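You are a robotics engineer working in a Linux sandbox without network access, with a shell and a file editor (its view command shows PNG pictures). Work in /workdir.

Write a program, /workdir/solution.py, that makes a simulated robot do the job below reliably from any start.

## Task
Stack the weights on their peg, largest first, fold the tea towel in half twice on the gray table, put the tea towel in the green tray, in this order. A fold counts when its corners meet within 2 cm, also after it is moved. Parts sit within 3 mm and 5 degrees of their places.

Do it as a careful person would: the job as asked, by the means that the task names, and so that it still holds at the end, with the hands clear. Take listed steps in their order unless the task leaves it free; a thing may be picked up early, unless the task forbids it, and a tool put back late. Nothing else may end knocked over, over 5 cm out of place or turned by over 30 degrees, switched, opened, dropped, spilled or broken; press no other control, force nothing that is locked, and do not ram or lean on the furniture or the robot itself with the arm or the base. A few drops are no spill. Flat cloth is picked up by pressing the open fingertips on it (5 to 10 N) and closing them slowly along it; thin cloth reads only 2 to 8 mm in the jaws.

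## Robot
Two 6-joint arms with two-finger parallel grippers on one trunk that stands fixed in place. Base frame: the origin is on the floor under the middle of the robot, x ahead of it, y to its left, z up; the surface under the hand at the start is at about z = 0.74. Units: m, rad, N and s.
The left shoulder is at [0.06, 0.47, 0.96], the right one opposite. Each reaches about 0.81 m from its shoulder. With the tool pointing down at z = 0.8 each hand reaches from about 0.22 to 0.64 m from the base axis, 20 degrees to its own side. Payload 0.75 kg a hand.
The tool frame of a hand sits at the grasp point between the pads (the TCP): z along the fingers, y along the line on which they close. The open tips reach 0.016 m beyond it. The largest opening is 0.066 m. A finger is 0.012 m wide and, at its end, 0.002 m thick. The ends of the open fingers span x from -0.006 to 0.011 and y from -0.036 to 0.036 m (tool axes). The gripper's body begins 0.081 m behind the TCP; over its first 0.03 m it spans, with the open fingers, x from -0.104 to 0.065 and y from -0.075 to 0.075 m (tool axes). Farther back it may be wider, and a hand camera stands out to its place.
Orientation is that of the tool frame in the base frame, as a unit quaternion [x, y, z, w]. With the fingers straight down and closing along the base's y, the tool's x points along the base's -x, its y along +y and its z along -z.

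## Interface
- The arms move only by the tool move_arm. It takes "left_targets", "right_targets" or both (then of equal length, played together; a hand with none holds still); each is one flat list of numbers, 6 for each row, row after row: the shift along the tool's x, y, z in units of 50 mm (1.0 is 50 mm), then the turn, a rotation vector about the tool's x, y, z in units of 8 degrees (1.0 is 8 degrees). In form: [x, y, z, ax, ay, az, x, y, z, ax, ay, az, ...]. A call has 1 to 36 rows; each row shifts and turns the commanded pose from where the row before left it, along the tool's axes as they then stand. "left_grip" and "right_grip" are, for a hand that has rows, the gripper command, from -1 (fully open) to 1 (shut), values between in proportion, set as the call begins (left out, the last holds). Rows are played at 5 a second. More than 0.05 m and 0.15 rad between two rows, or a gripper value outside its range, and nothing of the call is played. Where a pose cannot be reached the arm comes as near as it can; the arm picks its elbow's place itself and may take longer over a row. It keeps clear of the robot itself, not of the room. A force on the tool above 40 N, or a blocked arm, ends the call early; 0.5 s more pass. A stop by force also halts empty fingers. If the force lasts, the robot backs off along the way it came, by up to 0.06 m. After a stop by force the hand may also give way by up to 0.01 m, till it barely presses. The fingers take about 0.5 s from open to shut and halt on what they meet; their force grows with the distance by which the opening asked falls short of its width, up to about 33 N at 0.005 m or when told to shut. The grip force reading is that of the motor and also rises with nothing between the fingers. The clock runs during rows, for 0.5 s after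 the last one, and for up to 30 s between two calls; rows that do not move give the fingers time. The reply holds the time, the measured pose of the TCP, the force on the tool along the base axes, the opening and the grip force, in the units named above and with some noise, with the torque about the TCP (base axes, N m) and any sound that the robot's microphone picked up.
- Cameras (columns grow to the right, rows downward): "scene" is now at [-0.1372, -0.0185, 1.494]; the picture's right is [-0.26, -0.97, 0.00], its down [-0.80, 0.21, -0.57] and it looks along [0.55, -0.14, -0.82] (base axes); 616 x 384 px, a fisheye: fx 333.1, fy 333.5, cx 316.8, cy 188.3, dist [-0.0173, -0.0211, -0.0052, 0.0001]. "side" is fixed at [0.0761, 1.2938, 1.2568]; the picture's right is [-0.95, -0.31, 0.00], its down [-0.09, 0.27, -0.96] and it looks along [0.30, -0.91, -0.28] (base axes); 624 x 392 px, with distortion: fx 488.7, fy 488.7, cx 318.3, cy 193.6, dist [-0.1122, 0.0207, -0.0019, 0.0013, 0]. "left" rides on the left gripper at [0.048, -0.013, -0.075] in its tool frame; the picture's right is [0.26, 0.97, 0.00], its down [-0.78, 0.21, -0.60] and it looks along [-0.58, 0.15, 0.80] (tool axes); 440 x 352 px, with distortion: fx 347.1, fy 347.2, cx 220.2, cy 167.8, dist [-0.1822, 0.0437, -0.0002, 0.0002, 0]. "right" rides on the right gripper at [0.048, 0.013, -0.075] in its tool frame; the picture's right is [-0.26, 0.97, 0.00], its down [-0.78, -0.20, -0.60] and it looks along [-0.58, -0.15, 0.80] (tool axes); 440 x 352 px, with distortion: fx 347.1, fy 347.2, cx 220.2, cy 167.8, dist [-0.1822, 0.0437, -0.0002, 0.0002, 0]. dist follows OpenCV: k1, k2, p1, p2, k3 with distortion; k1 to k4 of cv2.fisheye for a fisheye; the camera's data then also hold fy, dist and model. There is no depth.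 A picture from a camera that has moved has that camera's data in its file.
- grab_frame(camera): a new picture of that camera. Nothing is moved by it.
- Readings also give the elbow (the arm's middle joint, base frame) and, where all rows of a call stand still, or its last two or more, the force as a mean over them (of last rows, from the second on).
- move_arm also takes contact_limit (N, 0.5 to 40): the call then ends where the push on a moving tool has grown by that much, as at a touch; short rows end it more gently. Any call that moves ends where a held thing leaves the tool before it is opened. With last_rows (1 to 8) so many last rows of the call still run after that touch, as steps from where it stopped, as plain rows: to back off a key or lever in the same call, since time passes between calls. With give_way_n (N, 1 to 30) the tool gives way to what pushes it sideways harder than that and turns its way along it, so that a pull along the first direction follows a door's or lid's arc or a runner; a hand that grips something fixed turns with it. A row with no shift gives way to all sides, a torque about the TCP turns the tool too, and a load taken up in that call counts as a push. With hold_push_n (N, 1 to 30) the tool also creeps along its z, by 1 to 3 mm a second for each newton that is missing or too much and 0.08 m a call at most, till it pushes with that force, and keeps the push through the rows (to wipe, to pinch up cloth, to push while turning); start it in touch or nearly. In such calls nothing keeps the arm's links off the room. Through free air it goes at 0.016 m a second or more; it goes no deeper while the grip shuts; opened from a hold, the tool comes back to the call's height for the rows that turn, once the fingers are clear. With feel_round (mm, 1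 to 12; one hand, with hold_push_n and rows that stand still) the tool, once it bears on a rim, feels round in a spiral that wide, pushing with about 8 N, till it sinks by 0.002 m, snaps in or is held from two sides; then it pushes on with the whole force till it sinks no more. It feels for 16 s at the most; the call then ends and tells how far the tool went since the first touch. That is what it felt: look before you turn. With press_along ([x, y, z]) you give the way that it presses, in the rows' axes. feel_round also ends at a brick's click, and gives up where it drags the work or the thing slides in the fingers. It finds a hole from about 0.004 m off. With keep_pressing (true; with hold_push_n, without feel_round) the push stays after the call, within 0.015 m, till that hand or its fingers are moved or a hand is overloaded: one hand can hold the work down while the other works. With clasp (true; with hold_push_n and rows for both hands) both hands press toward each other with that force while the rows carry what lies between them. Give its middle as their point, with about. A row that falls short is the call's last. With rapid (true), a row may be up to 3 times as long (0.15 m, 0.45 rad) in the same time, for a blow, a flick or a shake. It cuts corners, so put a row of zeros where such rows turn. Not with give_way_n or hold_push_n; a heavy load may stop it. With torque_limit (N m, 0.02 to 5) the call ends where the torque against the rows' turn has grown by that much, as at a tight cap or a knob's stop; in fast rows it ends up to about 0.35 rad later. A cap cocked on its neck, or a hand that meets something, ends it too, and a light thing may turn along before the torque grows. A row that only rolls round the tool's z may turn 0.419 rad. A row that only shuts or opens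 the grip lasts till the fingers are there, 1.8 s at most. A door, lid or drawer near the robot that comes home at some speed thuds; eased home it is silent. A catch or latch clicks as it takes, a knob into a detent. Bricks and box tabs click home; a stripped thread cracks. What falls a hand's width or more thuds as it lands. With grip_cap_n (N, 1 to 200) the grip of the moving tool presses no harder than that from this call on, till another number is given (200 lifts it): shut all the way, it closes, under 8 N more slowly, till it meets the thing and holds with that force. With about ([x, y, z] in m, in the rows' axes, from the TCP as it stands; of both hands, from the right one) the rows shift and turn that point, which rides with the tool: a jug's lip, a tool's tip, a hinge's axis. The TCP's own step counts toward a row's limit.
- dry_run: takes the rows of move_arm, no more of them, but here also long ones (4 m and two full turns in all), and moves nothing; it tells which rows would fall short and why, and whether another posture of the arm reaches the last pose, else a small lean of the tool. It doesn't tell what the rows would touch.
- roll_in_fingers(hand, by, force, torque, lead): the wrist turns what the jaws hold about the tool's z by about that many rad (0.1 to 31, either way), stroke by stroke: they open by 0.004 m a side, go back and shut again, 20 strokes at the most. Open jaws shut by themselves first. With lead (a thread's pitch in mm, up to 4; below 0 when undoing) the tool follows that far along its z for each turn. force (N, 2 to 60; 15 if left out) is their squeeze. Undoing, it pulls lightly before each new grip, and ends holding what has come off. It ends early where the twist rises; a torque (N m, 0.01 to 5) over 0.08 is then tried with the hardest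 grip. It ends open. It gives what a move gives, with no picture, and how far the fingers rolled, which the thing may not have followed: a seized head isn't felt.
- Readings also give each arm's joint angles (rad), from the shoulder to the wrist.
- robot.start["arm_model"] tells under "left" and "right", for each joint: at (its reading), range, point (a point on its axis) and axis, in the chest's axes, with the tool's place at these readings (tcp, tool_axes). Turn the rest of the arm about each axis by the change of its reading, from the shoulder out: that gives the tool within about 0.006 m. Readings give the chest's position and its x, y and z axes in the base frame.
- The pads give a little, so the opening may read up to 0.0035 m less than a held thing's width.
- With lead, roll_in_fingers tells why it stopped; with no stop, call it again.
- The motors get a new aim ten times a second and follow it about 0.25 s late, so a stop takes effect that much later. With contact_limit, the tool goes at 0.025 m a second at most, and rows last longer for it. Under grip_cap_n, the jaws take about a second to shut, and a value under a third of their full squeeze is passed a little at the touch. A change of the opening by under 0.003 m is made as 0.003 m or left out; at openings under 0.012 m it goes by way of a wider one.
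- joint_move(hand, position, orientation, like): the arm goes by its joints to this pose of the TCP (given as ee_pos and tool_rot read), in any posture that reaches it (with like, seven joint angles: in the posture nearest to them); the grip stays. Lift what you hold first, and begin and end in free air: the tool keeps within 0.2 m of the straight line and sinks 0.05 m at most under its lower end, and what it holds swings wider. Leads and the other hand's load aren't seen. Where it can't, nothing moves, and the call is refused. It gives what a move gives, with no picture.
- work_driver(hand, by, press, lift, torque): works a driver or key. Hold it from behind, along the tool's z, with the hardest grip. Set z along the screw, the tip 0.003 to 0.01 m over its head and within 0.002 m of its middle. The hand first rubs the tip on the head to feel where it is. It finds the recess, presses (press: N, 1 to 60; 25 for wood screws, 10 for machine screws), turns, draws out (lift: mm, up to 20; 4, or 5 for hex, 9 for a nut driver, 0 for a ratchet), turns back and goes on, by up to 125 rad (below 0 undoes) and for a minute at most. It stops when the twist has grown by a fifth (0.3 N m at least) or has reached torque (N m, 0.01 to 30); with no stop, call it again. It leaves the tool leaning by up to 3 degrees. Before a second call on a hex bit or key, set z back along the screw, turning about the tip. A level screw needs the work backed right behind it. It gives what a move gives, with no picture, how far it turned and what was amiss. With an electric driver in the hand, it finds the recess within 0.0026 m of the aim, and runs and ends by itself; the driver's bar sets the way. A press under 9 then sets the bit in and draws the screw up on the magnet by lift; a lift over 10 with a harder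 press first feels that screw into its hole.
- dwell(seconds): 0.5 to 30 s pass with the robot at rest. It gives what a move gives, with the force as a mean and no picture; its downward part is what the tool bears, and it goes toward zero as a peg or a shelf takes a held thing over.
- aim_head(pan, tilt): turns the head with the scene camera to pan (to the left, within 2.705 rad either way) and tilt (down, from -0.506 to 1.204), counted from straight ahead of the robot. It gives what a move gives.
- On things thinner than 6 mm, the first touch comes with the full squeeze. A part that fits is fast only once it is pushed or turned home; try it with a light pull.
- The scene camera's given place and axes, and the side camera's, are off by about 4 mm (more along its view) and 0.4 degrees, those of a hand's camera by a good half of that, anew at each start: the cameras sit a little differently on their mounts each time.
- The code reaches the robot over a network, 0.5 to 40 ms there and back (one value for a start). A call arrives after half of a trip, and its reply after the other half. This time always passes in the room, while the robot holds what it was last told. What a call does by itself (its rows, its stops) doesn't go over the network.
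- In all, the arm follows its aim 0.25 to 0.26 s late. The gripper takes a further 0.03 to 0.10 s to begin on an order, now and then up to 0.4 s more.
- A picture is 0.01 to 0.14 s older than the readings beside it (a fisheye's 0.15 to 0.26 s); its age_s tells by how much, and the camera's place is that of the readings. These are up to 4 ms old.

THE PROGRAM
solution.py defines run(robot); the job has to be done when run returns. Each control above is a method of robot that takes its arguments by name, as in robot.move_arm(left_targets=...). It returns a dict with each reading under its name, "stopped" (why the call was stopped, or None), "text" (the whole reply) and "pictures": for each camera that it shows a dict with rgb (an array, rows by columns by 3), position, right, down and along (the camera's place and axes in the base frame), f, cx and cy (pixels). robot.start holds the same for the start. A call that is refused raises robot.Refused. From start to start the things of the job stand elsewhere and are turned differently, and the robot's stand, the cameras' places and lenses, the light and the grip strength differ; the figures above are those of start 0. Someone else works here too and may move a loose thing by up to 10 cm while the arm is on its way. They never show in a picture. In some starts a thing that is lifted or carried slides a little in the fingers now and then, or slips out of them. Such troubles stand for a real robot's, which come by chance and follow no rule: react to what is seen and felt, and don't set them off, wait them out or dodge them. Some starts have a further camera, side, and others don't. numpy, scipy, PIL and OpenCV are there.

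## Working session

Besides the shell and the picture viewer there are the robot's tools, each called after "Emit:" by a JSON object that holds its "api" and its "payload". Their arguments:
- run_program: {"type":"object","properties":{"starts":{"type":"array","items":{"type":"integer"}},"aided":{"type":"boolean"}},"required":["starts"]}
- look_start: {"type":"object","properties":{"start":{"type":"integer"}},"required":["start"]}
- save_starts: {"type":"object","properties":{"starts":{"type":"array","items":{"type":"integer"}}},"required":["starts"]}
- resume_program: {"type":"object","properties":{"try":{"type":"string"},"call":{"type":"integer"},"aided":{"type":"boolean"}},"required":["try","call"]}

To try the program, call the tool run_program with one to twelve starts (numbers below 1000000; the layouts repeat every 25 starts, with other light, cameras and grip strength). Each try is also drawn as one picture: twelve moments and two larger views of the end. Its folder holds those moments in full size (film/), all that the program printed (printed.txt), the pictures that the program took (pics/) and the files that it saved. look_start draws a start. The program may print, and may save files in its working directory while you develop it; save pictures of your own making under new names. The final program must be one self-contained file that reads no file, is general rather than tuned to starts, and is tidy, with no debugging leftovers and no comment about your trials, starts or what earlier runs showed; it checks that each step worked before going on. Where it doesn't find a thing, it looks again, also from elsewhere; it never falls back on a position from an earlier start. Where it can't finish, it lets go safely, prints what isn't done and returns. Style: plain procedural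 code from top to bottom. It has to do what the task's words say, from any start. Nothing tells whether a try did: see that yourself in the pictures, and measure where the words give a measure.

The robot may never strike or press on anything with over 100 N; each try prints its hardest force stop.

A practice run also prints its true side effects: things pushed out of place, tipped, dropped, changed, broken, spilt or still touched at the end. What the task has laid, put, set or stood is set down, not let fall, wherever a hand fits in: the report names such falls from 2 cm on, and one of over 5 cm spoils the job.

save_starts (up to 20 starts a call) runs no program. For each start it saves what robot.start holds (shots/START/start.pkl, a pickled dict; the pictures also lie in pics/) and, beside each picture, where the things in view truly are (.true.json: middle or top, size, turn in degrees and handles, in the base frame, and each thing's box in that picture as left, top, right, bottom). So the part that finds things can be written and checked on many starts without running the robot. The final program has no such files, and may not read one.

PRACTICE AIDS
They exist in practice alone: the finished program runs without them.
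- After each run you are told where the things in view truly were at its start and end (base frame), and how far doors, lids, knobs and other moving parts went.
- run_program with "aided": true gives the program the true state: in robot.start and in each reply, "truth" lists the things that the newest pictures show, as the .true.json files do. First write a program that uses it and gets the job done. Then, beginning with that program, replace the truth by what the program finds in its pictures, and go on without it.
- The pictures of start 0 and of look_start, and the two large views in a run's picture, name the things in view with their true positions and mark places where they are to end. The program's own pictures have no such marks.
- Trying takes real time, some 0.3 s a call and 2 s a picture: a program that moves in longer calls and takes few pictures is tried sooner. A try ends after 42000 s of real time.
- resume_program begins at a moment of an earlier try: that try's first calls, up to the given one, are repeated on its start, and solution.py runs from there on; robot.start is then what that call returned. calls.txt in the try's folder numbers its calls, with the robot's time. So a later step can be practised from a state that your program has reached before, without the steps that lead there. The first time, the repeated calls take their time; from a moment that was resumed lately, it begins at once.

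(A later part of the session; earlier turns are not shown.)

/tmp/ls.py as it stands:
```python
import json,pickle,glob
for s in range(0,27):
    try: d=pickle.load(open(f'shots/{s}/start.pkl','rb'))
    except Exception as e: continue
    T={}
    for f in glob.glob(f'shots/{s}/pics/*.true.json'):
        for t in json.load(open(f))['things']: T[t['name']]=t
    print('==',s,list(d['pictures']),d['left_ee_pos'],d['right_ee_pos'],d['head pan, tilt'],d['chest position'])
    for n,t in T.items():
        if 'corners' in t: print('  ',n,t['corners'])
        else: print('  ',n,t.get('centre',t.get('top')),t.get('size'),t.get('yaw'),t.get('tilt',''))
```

```bash
cd /workdir; python3 /tmp/ls.py | cut -c1-170 | sed -n '151,300p' | sed 's/ pattern weight//; s/\[0.0[0-9]*, 0.0[0-9]*, 0.0[0-9]*\]//'
```

```text
   gray table [0.582, -0.28, 0.74] [1.26, 0.78] 90.0 
   linen tray [0.484, -0.544, 0.744] [0.264, 0.224] -67.0 
   weights board [0.413, 0.234, 0.744] [0.19, 0.3, 0.009] 87.0 0
== 14 ['scene', 'right', 'left', 'side'] [0.3668, 0.2917, 1.0172] [0.3397, -0.099, 1.0101] [0.445, 1.133] [-0.0, 0.0, 0.9599]
   peg stand [0.629, 0.263, 0.793]  -1.0 12
   blue [0.313, 0.407, 0.755]  -5.0 16
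   orange [0.522, 0.408, 0.756]  -117.0 0
   purple [0.415, 0.356, 0.756]  -51.0 0
   yellow [0.476, 0.285, 0.756]  -121.0 0
   red [0.619, 0.444, 0.753]  -106.0 29
   tea towel [[0.309, 0.227, 0.741], [0.311, -0.217, 0.741], [0.627, -0.226, 0.742], [0.625, 0.217, 0.741]]
   gray table [0.632, -0.18, 0.74] [1.26, 0.78] 90.0 
   linen tray [0.606, -0.42, 0.744] [0.264, 0.224] -65.0 
   weights board [0.468, 0.346, 0.744] [0.19, 0.3, 0.009] 90.0 0
== 15 ['scene', 'right', 'left', 'side'] [0.4378, 0.372, 1.0676] [0.3529, -0.0308, 1.0215] [0.03, 0.956] [0.0, -0.0001, 0.9601]
   peg stand [0.54, 0.232, 0.793]  91.0 9
   blue [0.32, 0.391, 0.756]  89.0 0
   orange [0.369, 0.316, 0.756]  165.0 0
   purple [0.29, 0.321, 0.756]  108.0 0
   yellow [0.407, 0.428, 0.756]  -141.0 0
   red [0.301, 0.257, 0.756]  171.0 0
   tea towel [[0.259, 0.227, 0.741], [0.261, -0.217, 0.741], [0.577, -0.226, 0.742], [0.575, 0.217, 0.741]]
   gray table [0.582, -0.18, 0.74] [1.26, 0.78] 90.0 
   linen tray [0.437, -0.404, 0.744] [0.264, 0.224] -102.0 
   weights board [0.419, 0.344, 0.744] [0.19, 0.3, 0.009] 89.0 0
== 16 ['scene', 'right', 'left', 'side'] [0.3207, 0.2696, 1.086] [0.2783, -0.0809, 0.9654] [0.171, 1.201] [0.0001, 0.0, 0.96]
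   peg stand [0.615, 0.343, 0.793]  163.0 12
   blue [0.293, 0.385, 0.754]  150.0 14
   orange [0.488, 0.294, 0.756]  99.0 0
   purple [0.285, 0.233, 0.747]  142.0 0
   yellow [0.381, 0.373, 0.756]  -18.0 0
   red [0.499, 0.365, 0.756]  148.0 0
   tea towel [[0.309, 0.227, 0.741], [0.312, -0.216, 0.741], [0.627, -0.226, 0.742], [0.625, 0.218, 0.741]]
   gray table [0.632, -0.18, 0.74] [1.26, 0.78] 90.0 
   linen tray [0.599, -0.422, 0.744] [0.264, 0.224] -93.0 
   weights board [0.452, 0.345, 0.744] [0.19, 0.3, 0.009] 90.0 0
== 17 ['scene', 'right', 'left', 'side'] [0.3282, 0.26, 1.122] [0.345, -0.0804, 1.0223] [-0.41, 1.049] [0.0001, 0.0001, 0.96]
   peg stand [0.622, 0.411, 0.792]  -68.0 10
   blue [0.281, 0.365, 0.752]  -99.0 11
   orange [0.427, 0.277, 0.756]  156.0 0
   purple [0.454, 0.367, 0.756]  149.0 0
   yellow [0.365, 0.373, 0.756]  -59.0 0
   red [0.283, 0.266, 0.747]  -105.0 0
   tea towel [[0.336, 0.212, 0.741], [0.345, -0.231, 0.741], [0.66, -0.235, 0.742], [0.652, 0.207, 0.741]]
   gray table [0.632, -0.18, 0.74] [1.26, 0.78] 90.0 
   linen tray [0.534, -0.411, 0.744] [0.264, 0.224] -100.0 
   weights board [0.452, 0.345, 0.744] [0.19, 0.3, 0.009] 90.0 0
== 18 ['scene', 'right', 'left', 'side'] [0.3834, 0.2597, 1.0561] [0.3507, -0.048, 1.0004] [-0.175, 0.712] [-0.0, -0.0001, 0.9599]
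   peg stand [0.617, 0.402, 0.793]  -54.0 12
   blue [0.306, 0.373, 0.756]  -26.0 0
   orange [0.439, 0.3, 0.756]  90.0 0
   purple [0.3, 0.244, 0.754]  97.0 20
   yellow [0.423, 0.403, 0.756]  -178.0 0
   red [0.464, 0.233, 0.747]  -128.0 0
   tea towel [[0.309, 0.227, 0.741], [0.312, -0.216, 0.741], [0.627, -0.226, 0.742], [0.625, 0.218, 0.741]]
   gray table [0.632, -0.18, 0.74] [1.26, 0.78] 90.0 
   linen tray [0.521, -0.4, 0.744] [0.264, 0.224] -86.0 
   weights board [0.454, 0.345, 0.744] [0.19, 0.3, 0.009] 90.0 0
== 19 ['scene', 'right', 'left', 'side'] [0.4154, 0.3508, 1.0506] [0.3489, -0.0582, 1.0008] [0.054, 0.552] [0.0, -0.0, 0.9599]
   peg stand [0.601, 0.33, 0.795]  -34.0 0
   blue [0.326, 0.388, 0.756]  -156.0 0
   orange [0.455, 0.302, 0.756]  27.0 0
   purple [0.448, 0.424, 0.756]  86.0 0
   yellow [0.558, 0.423, 0.756]  2.0 0
   red [0.619, 0.441, 0.756]  -167.0 0
   tea towel [[0.296, 0.261, 0.741], [0.299, -0.182, 0.741], [0.614, -0.191, 0.742], [0.612, 0.252, 0.741]]
   gray table [0.632, -0.13, 0.74] [1.26, 0.78] 90.0 
   linen tray [0.507, -0.335, 0.744] [0.264, 0.224] -92.0 
   weights board [0.472, 0.388, 0.744] [0.19, 0.3, 0.009] 86.0 0
   green tray [0.507, -0.335, 0.755] [0.27, 0.23, 0.03] -92.0 0
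== 20 ['scene', 'right', 'left', 'side'] [0.305, 0.1799, 1.0782] [0.3521, -0.0374, 1.0008] [-0.033, 1.059] [0.0002, 0.0001, 0.9599]
   peg stand [0.614, 0.311, 0.793]  138.0 12
   blue [0.293, 0.388, 0.754]  72.0 14
   orange [0.437, 0.3, 0.756]  90.0 0
   purple [0.29, 0.274, 0.753]  117.0 16
   yellow [0.416, 0.438, 0.756]  159.0 0
   red [0.511, 0.309, 0.756]  -88.0 0
   tea towel [[0.337, 0.222, 0.741], [0.35, -0.221, 0.741], [0.665, -0.223, 0.742], [0.653, 0.22, 0.741]]
   gray table [0.632, -0.18, 0.74] [1.26, 0.78] 90.0 
   linen tray [0.558, -0.444, 0.744] [0.264, 0.224] -96.0 
   weights board [0.452, 0.345, 0.744] [0.19, 0.3, 0.009] 90.0 0
== 21 ['scene', 'right', 'left', 'side'] [0.3025, 0.1844, 1.1301] [0.2812, -0.0689, 1.0815] [0.07, 1.005] [-0.0, 0.0, 0.9601]
   peg stand [0.592, 0.293, 0.795]  -138.0 0
   blue [0.299, 0.386, 0.753]  -100.0 12
   orange [0.298, 0.305, 0.753]  -84.0 13
   purple [0.479, 0.322, 0.756]  51.0 0
   yellow [0.421, 0.395, 0.756]  -155.0 0
   red [0.454, 0.237, 0.752]  122.0 23
   tea towel [[0.309, 0.227, 0.741], [0.312, -0.216, 0.741], [0.627, -0.226, 0.742], [0.625, 0.218, 0.741]]
   gray table [0.632, -0.18, 0.74] [1.26, 0.78] 90.0 
   linen tray [0.507, -0.419, 0.744] [0.264, 0.224] -93.0 
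   weights board [0.465, 0.342, 0.744] [0.19, 0.3, 0.009] 88.0 0
== 22 ['scene', 'right', 'left', 'side'] [0.3399, 0.2955, 1.1172] [0.2876, -0.0369, 1.0615] [-0.194, 0.88] [-0.0, -0.0001, 0.96]
   peg stand [0.6, 0.307, 0.795]  -117.0 0
   blue [0.387, 0.432, 0.756]  123.0 0
   orange [0.487, 0.35, 0.756]  90.0 0
   purple [0.354, 0.337, 0.756]  -52.0 0
   yellow [0.498, 0.414, 0.756]  53.0 0
   red [0.605, 0.471, 0.756]  175.0 0
   tea towel [[0.359, 0.277, 0.741], [0.361, -0.167, 0.741], [0.677, -0.176, 0.742], [0.675, 0.267, 0.741]]
   gray table [0.682, -0.13, 0.74] [1.26, 0.78] 90.0 
   linen tray [0.562, -0.393, 0.744] [0.264, 0.224] -106.0 
   weights board [0.502, 0.395, 0.744] [0.19, 0.3, 0.009] 90.0 0
== 23 ['scene', 'right', 'left', 'side'] [0.3069, 0.1776, 1.1241] [0.2791, -0.0782, 1.0698] [0.124, 0.621] [-0.0001, -0.0, 0.9601]
   peg stand [0.548, 0.235, 0.793]  -61.0 9
   blue [0.285, 0.384, 0.753]  81.0 12
   orange [0.413, 0.304, 0.756]  3.0 0
   purple [0.32, 0.263, 0.756]  136.0 0
   yellow [0.472, 0.405, 0.756]  65.0 0
   red [0.566, 0.414, 0.756]  -171.0 0
   tea towel [[0.309, 0.227, 0.741], [0.312, -0.216, 0.741], [0.627, -0.226, 0.742], [0.625, 0.218, 0.741]]
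   gray table [0.632, -0.18, 0.74] [1.26, 0.78] 90.0 
   linen tray [0.56, -0.436, 0.744] [0.264, 0.224] -65.0 
   weights board [0.452, 0.345, 0.744] [0.19, 0.3, 0.009] 90.0 0
== 24 ['scene', 'right', 'left', 'side'] [0.3073, 0.177, 1.1141] [0.3274, -0.1336, 1.0019] [0.047, 1.145] [0.0001, 0.0001, 0.9601]
   peg stand [0.591, 0.307, 0.795]  87.0 0
   blue [0.301, 0.292, 0.756]  16.0 0
   orange [0.465, 0.177, 0.756]  170.0 0
   purple [0.366, 0.218, 0.756]  107.0 0
   yellow [0.292, 0.181, 0.755]  -12.0 27
   red [0.578, 0.192, 0.756]  101.0 0
   tea towel [[0.305, 0.11, 0.741], [0.306, -0.333, 0.741], [0.622, -0.343, 0.742], [0.62, 0.1, 0.741]]
   gray table [0.632, -0.28, 0.74] [1.26, 0.78] 90.0 
   linen tray [0.553, -0.553, 0.744] [0.264, 0.224] -90.0 
   weights board [0.447, 0.244, 0.744] [0.19, 0.3, 0.009] 89.0 0
== 25 ['scene', 'right', 'left', 'side'] [0.343, 0.2404, 1.082] [0.3395, -0.102, 1.0464] [0.152, 0.787] [0.0, 0.0, 0.9601]
   peg stand [0.592, 0.283, 0.795]  -162.0 0
   blue [0.38, 0.424, 0.756]  70.0 0
   orange [0.428, 0.293, 0.756]  91.0 0
   purple [0.286, 0.287, 0.754]  -162.0 20
   yellow [0.531, 0.411, 0.756]  -64.0 0
   red [0.619, 0.416, 0.747]  -62.0 0
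   tea towel [[0.321, 0.213, 0.741], [0.322, -0.23, 0.741], [0.637, -0.24, 0.742], [0.637, 0.203, 0.741]]
   gray table [0.632, -0.18, 0.74] [1.26, 0.78] 90.0 
   linen tray [0.487, -0.432, 0.744] [0.264, 0.224] -101.0 
   weights board [0.442, 0.338, 0.744] [0.19, 0.3, 0.009] 91.0 0
== 26 ['scene', 'right', 'left', 'side'] [0.4181, 0.3473, 1.0752] [0.3503, -0.0526, 0.9998] [0.138, 0.67] [0.0001, 0.0001, 0.96]
   peg stand [0.58, 0.302, 0.795]  -16.0 0
   blue [0.6, 0.478, 0.756]  -153.0 0
   orange [0.442, 0.308, 0.756]  13.0 0
   purple [0.294, 0.455, 0.754]  -32.0 19
   yellow [0.428, 0.407, 0.756]  138.0 0
   red [0.51, 0.441, 0.756]  -159.0 0
   tea towel [[0.309, 0.277, 0.741], [0.312, -0.166, 0.741], [0.627, -0.176, 0.742], [0.625, 0.268, 0.741]]
   gray table [0.632, -0.13, 0.74] [1.26, 0.78] 90.0 
   linen tray [0.492, -0.333, 0.744] [0.264, 0.224] -97.0 
   weights board [0.452, 0.395, 0.744] [0.19, 0.3, 0.009] 90.0 0
   green tray [0.492, -0.333, 0.755] [0.27, 0.23, 0.03] -97.0 0
```

```bash
cd /workdir; mkdir -p dev view; cat > dev/mont.py <<'E'
import sys,cv2,numpy as np
def mont(files,cols,out,scale=1.0,labels=None):
    ims=[cv2.imread(f) if isinstance(f,str) else f for f in files]
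    ims=[cv2.resize(i,None,fx=scale,fy=scale,interpolation=cv2.INTER_AREA if scale<1 else cv2.INTER_CUBIC) for i in ims]
    h=max(i.shape[0] for i in ims); w=max(i.shape[1] for i in ims)
    rows=(len(ims)+cols-1)//cols
    M=np.zeros((rows*h,cols*w,3),np.uint8)
    for k,i in enumerate(ims):
        r,c=divmod(k,cols); M[r*h:r*h+i.shape[0],c*w:c*w+i.shape[1]]=i
        if labels: cv2.putText(M,str(labels[k]),(c*w+3,r*h+14),0,0.45,(0,255,255),1)
    cv2.imwrite(out,M)
if __name__=='__main__':
    fs=sys.argv[4:]
    mont(fs,int(sys.argv[2]),sys.argv[1],float(sys.argv[3]),[f.split('/')[-1] if 'shots' not in f else f.split('/')[1] for f in fs])
E
python3 dev/mont.py view/m1.png 3 1 $(for s in 0 1 2 3 4 5 6 7 8 9 10 11; do echo shots/$s/pics/000_scene.png; done)
```

```text
(no output)
```

View /workdir/view/m1.png

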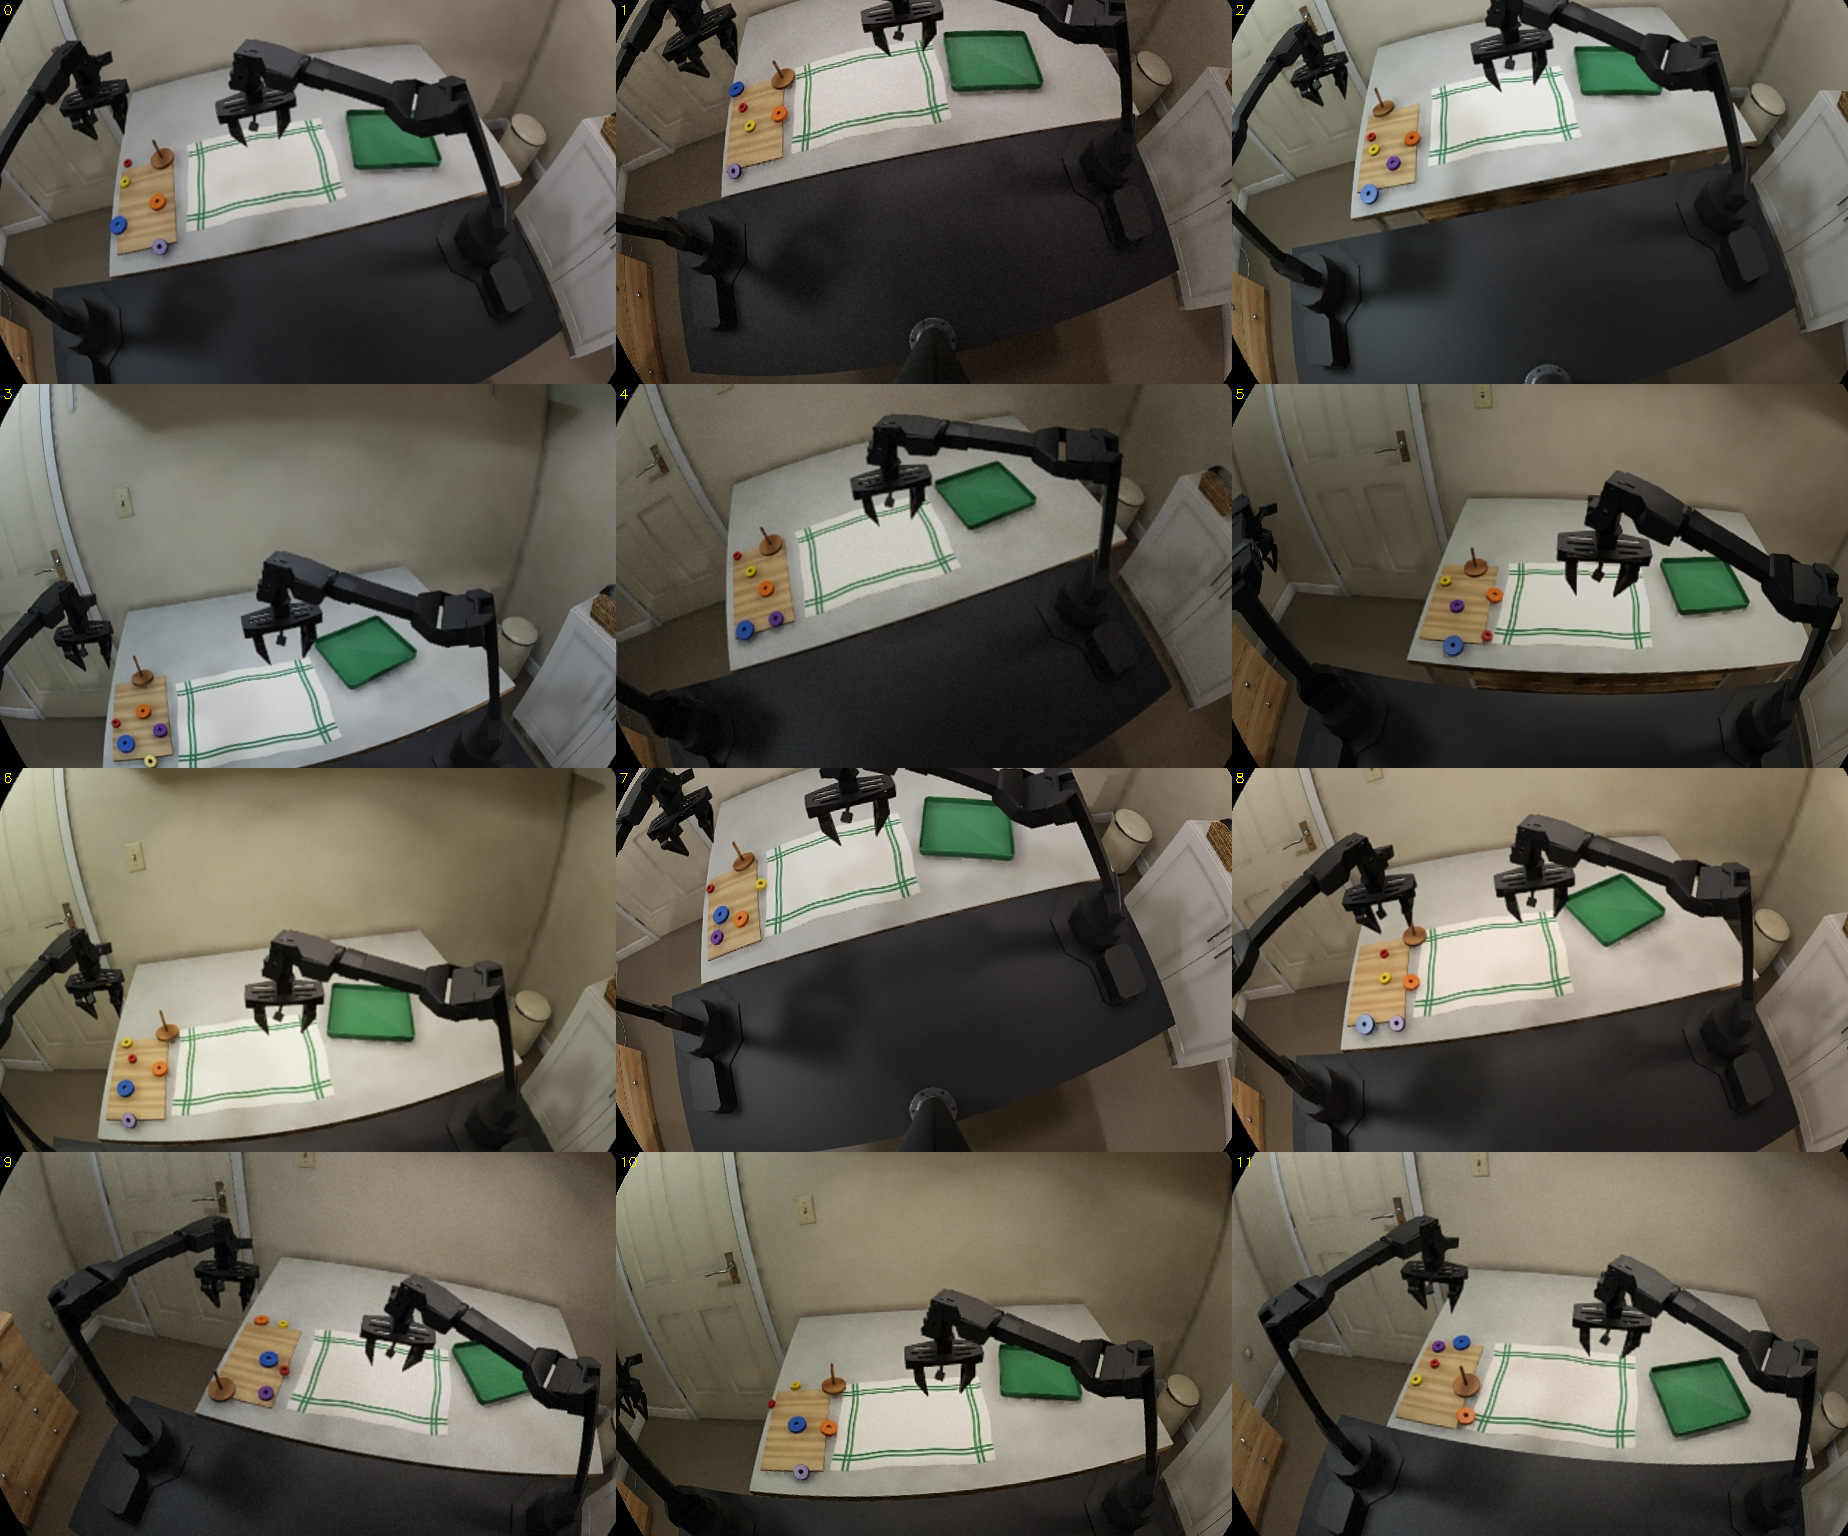

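```bash
cd /workdir
python3 dev/mont.py view/m2.png 4 1 $(for s in 0 1 2 3 6 7 8 9 11 12 14 15; do echo shots/$s/pics/000_left.png; done)
```

```text
(no output)
```

View /workdir/view/m2.png

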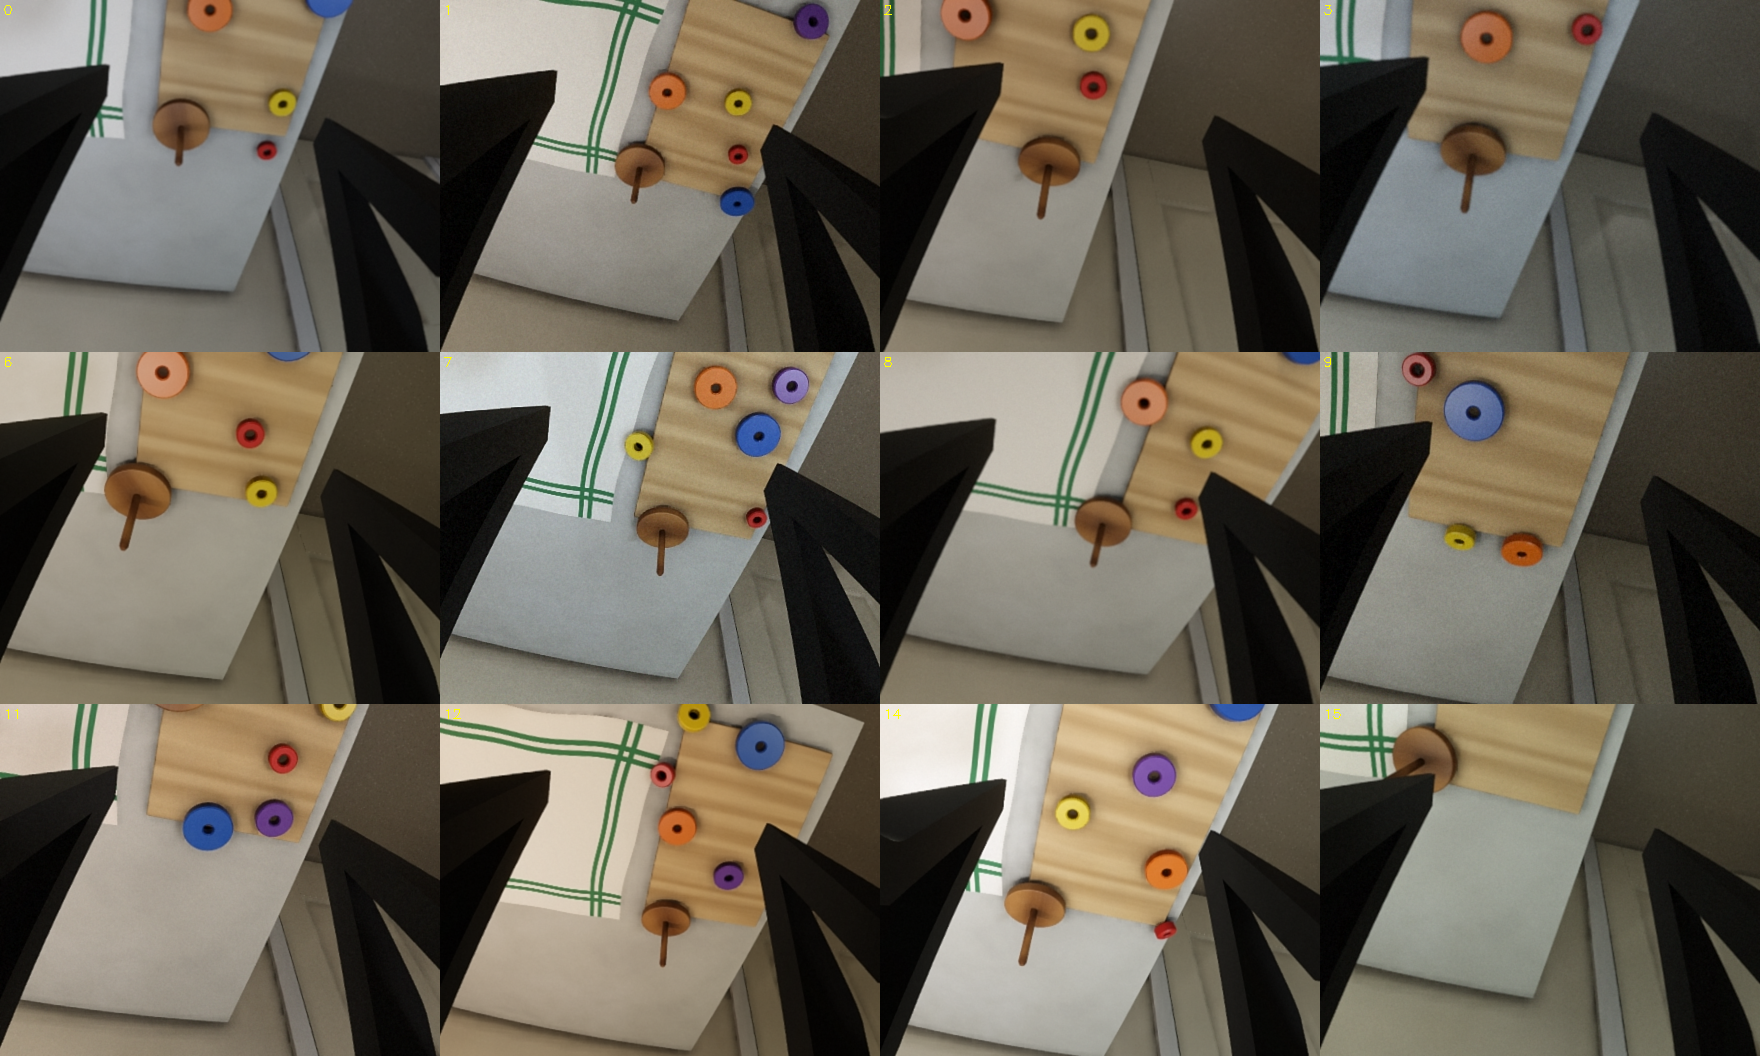

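```bash
cd /workdir; cat > solution.py <<'E'
import numpy as np, pickle, time
from scipy.spatial.transform import Rotation as Rot
LOG=[]
def call(robot,name,**kw):
    t=time.time()
    r=getattr(robot,name)(**kw)
    LOG.append((name,kw,r))
    print(name,'real %.1f'%(time.time()-t),list(r.get('pictures',{})),r.get('stopped'))
    return r
DOWN=np.array([[-1,0,0],[0,1,0],[0,0,-1.]])
def run(robot):
    s=robot.start
    LOG.append(('start',{},s))
    cmd={h:(np.array(s[h+'_ee_pos']),Rot.from_quat(s[h+'_tool_rot']).as_matrix()) for h in('left','right')}
    def go(h,p,R,**kw):
        p=np.array(p,float)
        p0,R0=cmd[h]
        rv=Rot.from_matrix(R0.T@R).as_rotvec()
        n=int(max(1,np.ceil(np.linalg.norm(p-p0)/0.03),np.ceil(np.linalg.norm(rv)/0.12)))
        rows=[];Rc=R0
        for i in range(n):
            rows+=list(Rc.T@(p-p0)/n/0.05)+list(rv/n/np.radians(8)); Rc=Rc@Rot.from_rotvec(rv/n).as_matrix()
        r=call(robot,'move_arm',**{h+'_targets':[float(x) for x in rows]},**kw)
        cmd[h]=(p,R)
        Rm=Rot.from_quat(r[h+'_tool_rot']).as_matrix()
        print(h,p,'err mm',np.round((r[h+'_ee_pos']-p)*1000,1),'deg',np.round(np.degrees(Rot.from_matrix(Rm@R.T).as_rotvec()),2),r[h+'_ft_force'],r['time_s'])
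        return r
    def ori(yaw=0,pitch=0,roll=0):
        return Rot.from_euler('ZYX',[yaw,pitch,roll],degrees=True).as_matrix()@DOWN
    r=go('right',[0.3,-0.45,1.05],ori()); print(r['text'])
    r=go('left',[0.3,0.55,1.05],ori())
    r=call(robot,'aim_head',pan=0.0,tilt=0.85); print(r['text'])
    r=call(robot,'grab_frame',camera='scene'); print(r['text']); print(list(r))
    r=call(robot,'aim_head',pan=0.5,tilt=0.85)
    r=call(robot,'grab_frame',camera='scene')
    for p,o in [([.3,.34,1.0],(0,20,0)),([.35,.34,.95],(0,20,0)),([.4,.34,.9],(0,0,0)),([.45,.3,.9],(-30,0,0)),([.45,.3,.9],(30,0,0)),([.55,.283,.9],(0,0,0)),([.592,.283,.89],(0,0,0)),([.592,.283,.87],(0,0,0)),([.592,.283,.87],(60,0,0)),([.592,.283,.87],(-60,0,0)),([.428,.293,.87],(0,0,0)),([.428,.293,.82],(0,0,0)),([.428,.293,.795],(0,0,0)),([.285,.287,.82],(0,0,0)),([.38,.424,.80],(0,0,0)),([.619,.416,.80],(0,0,0))]:
        go('left',p,ori(*o))
        r=call(robot,'grab_frame',camera='left')
        print('   ',r.get('left_ee_pos'))
    go('left',[.45,.25,.9],ori())
    for g in (-1,-.5,0,.5,.8,1):
        r=go('left',[.45,.1,.9],ori(),left_grip=g)
        r=go('left',[.45,.1,.9],ori(),left_grip=g)
        print(g,r['left_width'],r['left_grasp_force'])
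        r=call(robot,'grab_frame',camera='left')
    r=call(robot,'dry_run',left_targets=[-8,0,0,0,0,0]); print(r)
    r=call(robot,'dwell',seconds=1); print(r['text'])
    pickle.dump(LOG,open('log.pkl','wb'))
E
```

```text
(no output)
```

Emit:
{"api": "run_program", "payload": {"starts": [0], "aided": true}}

```text
start 0: the program ran to its end; ended at 51 s after 59 calls; force stops 0; side effects: none; picture: runs/003_start0/film.png
truly, at the start (base frame, m): peg stand middle [0.592, 0.283, 0.795], turned -162.0 degrees; blue pattern weight middle [0.38, 0.424, 0.756], turned 70.0 degrees; orange pattern weight middle [0.428, 0.293, 0.756], turned 91.0 degrees; purple pattern weight middle [0.285, 0.287, 0.754], turned -162.0 degrees; yellow pattern weight middle [0.531, 0.411, 0.756], turned -64.0 degrees; red pattern weight middle [0.619, 0.416, 0.747], turned -62.0 degrees; tea towel middle [0.482, -0.017, 0.741], its own corners [[0.321, 0.213, 0.741], [0.322, -0.23, 0.741], [0.637, -0.24, 0.742], [0.637, 0.203, 0.741]], 100% lying open; gray table top [0.632, -0.18, 0.74], turned 90.0 degrees; linen tray top [0.487, -0.432, 0.744], turned -101.0 degrees; weights board middle [0.442, 0.338, 0.744], turned 91.0 degrees
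truly, at the end (base frame, m): peg stand middle [0.592, 0.283, 0.795], turned -162.0 degrees; blue pattern weight middle [0.38, 0.424, 0.756], turned 70.0 degrees; orange pattern weight middle [0.428, 0.293, 0.756], turned 91.0 degrees; purple pattern weight middle [0.285, 0.287, 0.754], turned -162.0 degrees; yellow pattern weight middle [0.531, 0.411, 0.756], turned -64.0 degrees; red pattern weight middle [0.619, 0.416, 0.747], turned -62.0 degrees; tea towel middle [0.482, -0.017, 0.741], its own corners [[0.321, 0.213, 0.741], [0.322, -0.23, 0.741], [0.637, -0.24, 0.742], [0.637, 0.203, 0.741]], 100% lying open; gray table top [0.632, -0.18, 0.74], turned 90.0 degrees; linen tray top [0.487, -0.432, 0.744], turned -101.0 degrees; weights board middle [0.442, 0.338, 0.744], turned 91.0 degrees; green tray middle [0.487, -0.432, 0.755], turned -101.0 degrees
ntre': [0.592, 0.283, 0.795], 'size': [0.08, 0.08, 0.092], 'yaw': -162.0, 'tilt': 0, 'foot_top_z': [0.749, 0.841]}, {'name': 'blue pattern weight', 'centre': [0.38, 0.424, 0.756], 'size': [0.058, 0.055, 0.014], 'yaw': 70.0, 'tilt': 0, 'foot_top_z': [0.749, 0.763]}, {'name': 'orange pattern weight', 'centre': [0.428, 0.293, 0.756], 'size': [0.051, 0.048, 0.014], 'yaw': 91.0, 'tilt': 0, 'foot_top_z': [0.749, 0.763]}, {'name': 'purple pattern weight', 'centre': [0.285, 0.287, 0.754], 'size': [0.044, 0.042, 0.014], 'yaw': -162.0, 'tilt': 20, 'foot_top_z': [0.738, 0.769]}, {'name': 'yellow pattern weight', 'centre': [0.531, 0.411, 0.756], 'size': [0.037, 0.035, 0.014], 'yaw': -64.0, 'tilt': 0, 'foot_top_z': [0.749, 0.763]}, {'name': 'red pattern weight', 'centre': [0.619, 0.416, 0.747], 'size': [0.03, 0.029, 0.014], 'yaw': -62.0, 'tilt': 0, 'foot_top_z': [0.74, 0.754]}, {'name': 'tea towel', 'centre': [0.482, -0.017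, 0.741], 'corners': [[0.321, 0.213, 0.741], [0.322, -0.23, 0.741], [0.637, -0.24, 0.742], [0.637, 0.203, 0.741]], 'top_z': 0.743, 'own_corners': [[0.321, 0.213, 0.741], [0.322, -0.23, 0.741], [0.637, -0.24, 0.742], [0.637, 0.203, 0.741]], 'lies_open': 1.0}, {'name': 'gray table', 'top': [0.632, -0.18, 0.74], 'size': [1.26, 0.78], 'yaw': 90.0}, {'name': 'linen tray', 'top': [0.487, -0.432, 0.744], 'size': [0.264, 0.224], 'yaw': -101.0}, {'name': 'weights board', 'centre': [0.442, 0.338, 0.744], 'size': [0.19, 0.3, 0.009], 'yaw': 91.0, 'tilt': 0, 'foot_top_z': [0.74, 0.749]}, {'name': 'green tray', 'centre': [0.487, -0.432, 0.755], 'size': [0.27, 0.23, 0.03], 'yaw': -101.0, 'tilt': 0, 'foot_top_z': [0.74, 0.77]}], 'pictures': {}}
dwell real 1.8 [] None
time_s: 50.9
left_ee_pos: [0.4506, 0.1019, 0.9008]
left_tool_rot: [-0.001, 1.0, 0.0, 0.002]
left_ft_force: [-1.3, 2.0, -0.5]
left_mean force: [-1.15, 1.57, 0.11]
left_ft_torque: [0.01, 0.07, -0.03]
left_width: 0.0
left_grasp_force: 25.8
left_joint angles: [0.756, 0.707, 0.0, 1.028, -0.002, 1.405, 0.757]
left_elbow: [0.2348, 0.305, 1.1491]
right_ee_pos: [0.299, -0.4508, 1.0484]
right_tool_rot: [0.002, 1.0, 0.009, -0.004]
right_ft_force: [1.4, -0.1, -0.3]
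right_mean force: [1.1, 0.18, -0.07]
right_ft_torque: [0.0, -0.03, -0.01]
right_width: 0.0659
right_grasp_force: 0.0
right_joint angles: [0.065, -0.389, 0.0, 2.0, 0.019, 1.538, 0.066]
right_elbow: [0.0011, -0.4739, 1.2599]
chest position: [0.0, 0.0002, 0.9598]
chest axes: [[1.0, 0.0, 0.0], [0.0, 1.0, 0.0], [0.0, 0.0, 1.0]]
head pan, tilt: [0.499, 0.848]
```

```bash
cd /workdir; ls runs/003_start0 runs/003_start0/pics; cut -c1-400 runs/003_start0/printed.txt | grep -v -E '^(left|right)_|chest|head pan' | head -130; head -5 runs/003_start0/calls.txt | cut -c1-200
```

```text
runs/003_start0:
calls.txt
film
film.png
log.pkl
pics
printed.txt
solution.py

runs/003_start0/pics:
000_left.json
000_left.png
000_right.json
000_right.png
000_scene.json
000_scene.png
000_side.json
000_side.png
005_scene.json
005_scene.png
007_scene.json
007_scene.png
009_left.json
009_left.png
011_left.json
011_left.png
013_left.json
013_left.png
016_left.json
016_left.png
018_left.json
018_left.png
020_left.json
020_left.png
023_left.json
023_left.png
025_left.json
025_left.png
027_left.json
027_left.png
030_left.json
030_left.png
032_left.json
032_left.png
034_left.json
034_left.png
036_left.json
036_left.png
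039_left.json
039_left.png
041_left.json
041_left.png
043_left.json
043_left.png
048_left.json
048_left.png
051_left.json
051_left.png
055_left.json
055_left.png
058_left.json
058_left.png
061_left.json
061_left.png
064_left.json
064_left.png
move_arm real 4.5 [] None
right [ 0.3  -0.45  1.05] err mm [ 2.   0.9 -2.2] deg [0.92 0.46 0.11] [4.0, -0.3, 0.6] 3.4
time_s: 3.4
right joints allow a turn about the tool's z of: [2.967, -2.967]
move_arm real 3.3 [] None
left [0.3  0.55 1.05] err mm [ 2.7 -0.8 -2. ] deg [-0.57  0.69 -0.11] [3.1, 0.4, 1.7] 5.9
aim_head real 1.9 [] None
time_s: 7.1
grab_frame real 1.0 ['scene'] None
taken
['stopped', 'text', 'taken', 'truth', 'pictures']
aim_head real 1.7 [] None
grab_frame real 1.1 ['scene'] None
move_arm real 2.7 [] None
left [0.3  0.34 1.  ] err mm [-1.1  4.   1.4] deg [-0.25 -0.66 -0.07] [-4.3, 0.9, -1.8] 10.6
grab_frame real 0.4 ['left'] None
    None
move_arm real 1.5 [] None
left [0.35 0.34 0.95] err mm [-4.4 -0.1  2.4] deg [-0.13  0.04 -0.09] [-3.7, 0.7, -0.9] 11.8
grab_frame real 0.4 ['left'] None
    None
move_arm real 1.5 [] None
left [0.4  0.34 0.9 ] err mm [ 2.  -0.8  7. ] deg [-0.69 -0.46 -0.11] [1.3, 0.4, 1.7] 12.9
grab_frame real 0.5 ['left'] None
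    None
move_arm real 3.5 [] None
left [0.45 0.3  0.9 ] err mm [-1.   1.8  1.9] deg [-0.14 -0.08  0.45] [-4.1, 1.4, -0.8] 14.5
grab_frame real 0.9 ['left'] None
    None
move_arm real 4.7 [] None
left [0.45 0.3  0.9 ] err mm [-0.5  0.8  1.6] deg [-0.22 -0.06 -0.09] [-4.4, 1.5, -0.8] 16.8
grab_frame real 0.6 ['left'] None
    None
move_arm real 4.2 [] None
left [0.55  0.283 0.9  ] err mm [-1.9 -1.   2.3] deg [-0.11  0.11  0.11] [-6.7, 1.4, 0.0] 18.6
grab_frame real 0.5 ['left'] None
    None
move_arm real 1.3 [] None
left [0.592 0.283 0.89 ] err mm [-1.3 -1.2  1.6] deg [-0.11  0.34  0.11] [-7.1, 1.7, -0.9] 19.5
grab_frame real 0.8 ['left'] None
    None
move_arm real 1.2 [] None
left [0.592 0.283 0.87 ] err mm [ 1.4 -1.9  6.5] deg [-0.34 -0.23  0.11] [1.3, -1.2, 1.6] 20.3
grab_frame real 0.5 ['left'] None
    None
move_arm real 3.2 [] None
left [0.592 0.283 0.87 ] err mm [ 0.9 -1.4  2.4] deg [-0.2  -0.11 -0.41] [-3.5, 2.0, -0.2] 22.6
grab_frame real 0.5 ['left'] None
    None
move_arm real 5.7 [] None
left [0.592 0.283 0.87 ] err mm [ 0.1 -1.2 -0.3] deg [-0.24  0.27  0.25] [1.0, -0.2, 0.8] 27.0
grab_frame real 0.8 ['left'] None
    None
move_arm real 3.0 [] None
left [0.428 0.293 0.87 ] err mm [ 1.8  1.2 -8. ] deg [ 0.34  1.15 -0.46] [3.7, -1.0, -2.2] 29.3
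grab_frame real 0.5 ['left'] None
    None
move_arm real 1.3 [] None
left [0.428 0.293 0.82 ] err mm [ 4.4 -0.7  7.6] deg [-0.46 -0.69 -0.34] [0.7, 0.4, 0.9] 30.3
grab_frame real 0.5 ['left'] None
    None
move_arm real 1.1 [] None
left [0.428 0.293 0.795] err mm [ 4.1 -1.   6.7] deg [-0.46 -0.57 -0.34] [1.2, 0.1, 1.6] 31.0
grab_frame real 0.5 ['left'] None
    None
move_arm real 2.2 [] None
left [0.285 0.287 0.82 ] err mm [ 2.6  1.4 -3.7] deg [ 0.34  0.46 -0.11] [2.9, -1.5, -1.3] 32.6
grab_frame real 0.8 ['left'] None
    None
move_arm real 2.3 [] None
left [0.38  0.424 0.8  ] err mm [-2.3 -2.8  3. ] deg [-0.46 -0.34 -0.34] [-3.7, 1.3, 0.3] 34.4
grab_frame real 0.5 ['left'] None
    None
move_arm real 2.7 [] None
left [0.619 0.416 0.8  ] err mm [-1.7 -3.3  1.1] deg [-0.57  0.23 -0.23] [-6.6, 0.6, -0.5] 36.5
grab_frame real 0.5 ['left'] None
    None
move_arm real 2.9 [] None
left [0.45 0.25 0.9 ] err mm [ 2.3  0.6 -9.8] deg [ 0.23  0.92 -0.23] [4.0, -2.5, 0.0] 38.9
move_arm real 2.4 [] None
left [0.45 0.1  0.9 ] err mm [-0.1  3.9  1.3] deg [-0.11  0.   -0.34] [-5.3, 4.7, -0.1] 40.4
move_arm real 0.9 [] None
left [0.45 0.1  0.9 ] err mm [0.5 2.7 1.3] deg [-0.11 -0.11 -0.23] [-3.7, 4.7, 0.0] 41.1
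-1 0.0659 0.0
grab_frame real 0.5 ['left'] None
move_arm real 1.2 [] None
left [0.45 0.1  0.9 ] err mm [0.5 2.6 1.2] deg [-0.11 -0.11  0.23] [-1.4, 1.2, -1.0] 42.1
move_arm real 0.9 [] None
left [0.45 0.1  0.9 ] err mm [0.5 2.6 1.2] deg [-0.11 -0.11  0.23] [-1.2, 2.3, 0.3] 42.8
-0.5 0.05 0.1
grab_frame real 0.5 ['left'] None
move_arm real 1.2 [] None
left [0.45 0.1  0.9 ] err mm [0.5 2.5 1.1] deg [-0.11 -0.11  0.23] [-0.8, 1.0, -0.3] 43.8
move_arm real 0.9 [] None
left [0.45 0.1  0.9 ] err mm [0.5 2.5 1.1] deg [-0.11 -0.11  0.23] [-1.0, 0.9, 0.1] 44.5
0 0.0329 0.1
grab_frame real 0.8 ['left'] None
move_arm real 1.3 [] None
left [0.45 0.1  0.9 ] err mm [0.5 2.4 1. ] deg [-0.11 -0.11  0.23] [-0.9, 1.2, 1.1] 45.4
move_arm real 0.9 [] None
left [0.45 0.1  0.9 ] err mm [0.5 2.4 0.9] deg [-0.11 -0.11  0.23] [-0.5, 2.5, -0.2] 46.2
0.5 0.017 0.0
grab_frame real 0.5 ['left'] None
move_arm real 1.3 [] None
left [0.45 0.1  0.9 ] err mm [0.5 2.3 0.9] deg [ 0.   -0.11  0.23] [-2.4, 2.1, 1.1] 47.1
move_arm real 0.9 [] None
left [0.45 0.1  0.9 ] err mm [0.5 2.2 0.8] deg [ 0.   -0.11  0.11] [-0.6, 1.3, 1.8] 47.9
0.8 0.0059 0.1
grab_frame real 0.5 ['left'] None
move_arm real 1.0 [] None
left [0.45 0.1  0.9 ] err mm [0.5 2.2 0.8] deg [ 0.   -0.23  0.11] [-1.5, 1.9, 0.8] 48.6
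move_arm real 0.9 [] None
left [0.45 0.1  0.9 ] err mm [0.6 2.  0.9] deg [ 0.   -0.23  0.11] [-0.8, 1.2, 0.0] 49.3
1 0.0 25.9
grab_frame real 0.4 ['left'] None
dry_run real 0.1 [] None
{'stopped': None, 'text': 'left hand would fall short: row 1 (row 1: the arm is stretched; short by 0.332 m and 0.0 rad; no clear posture reaches the last pose from here)', 'left hand would fall short': 'row 1 (row 1: the arm is stretched; short by 0.332 m and 0.0 rad; no clear posture reaches the last pose from here)', 'truth': [{'name': 'peg stand', 'centre': [0.592, 0.283, 0.795], 'size': [0.08
dwell real 1.8 [] None
time_s: 50.9
1 3.4 s move_arm
2 5.9 s move_arm
3 7.1 s aim_head
4 7.1 s grab_frame
5 8.5 s aim_head
```

```bash
cd /workdir; python3 dev/mont.py view/m3.png 4 1 $(ls runs/003_start0/pics/*_left.png | sed -n '2,17p;20p;22,23p')
```

```text
(no output)
```

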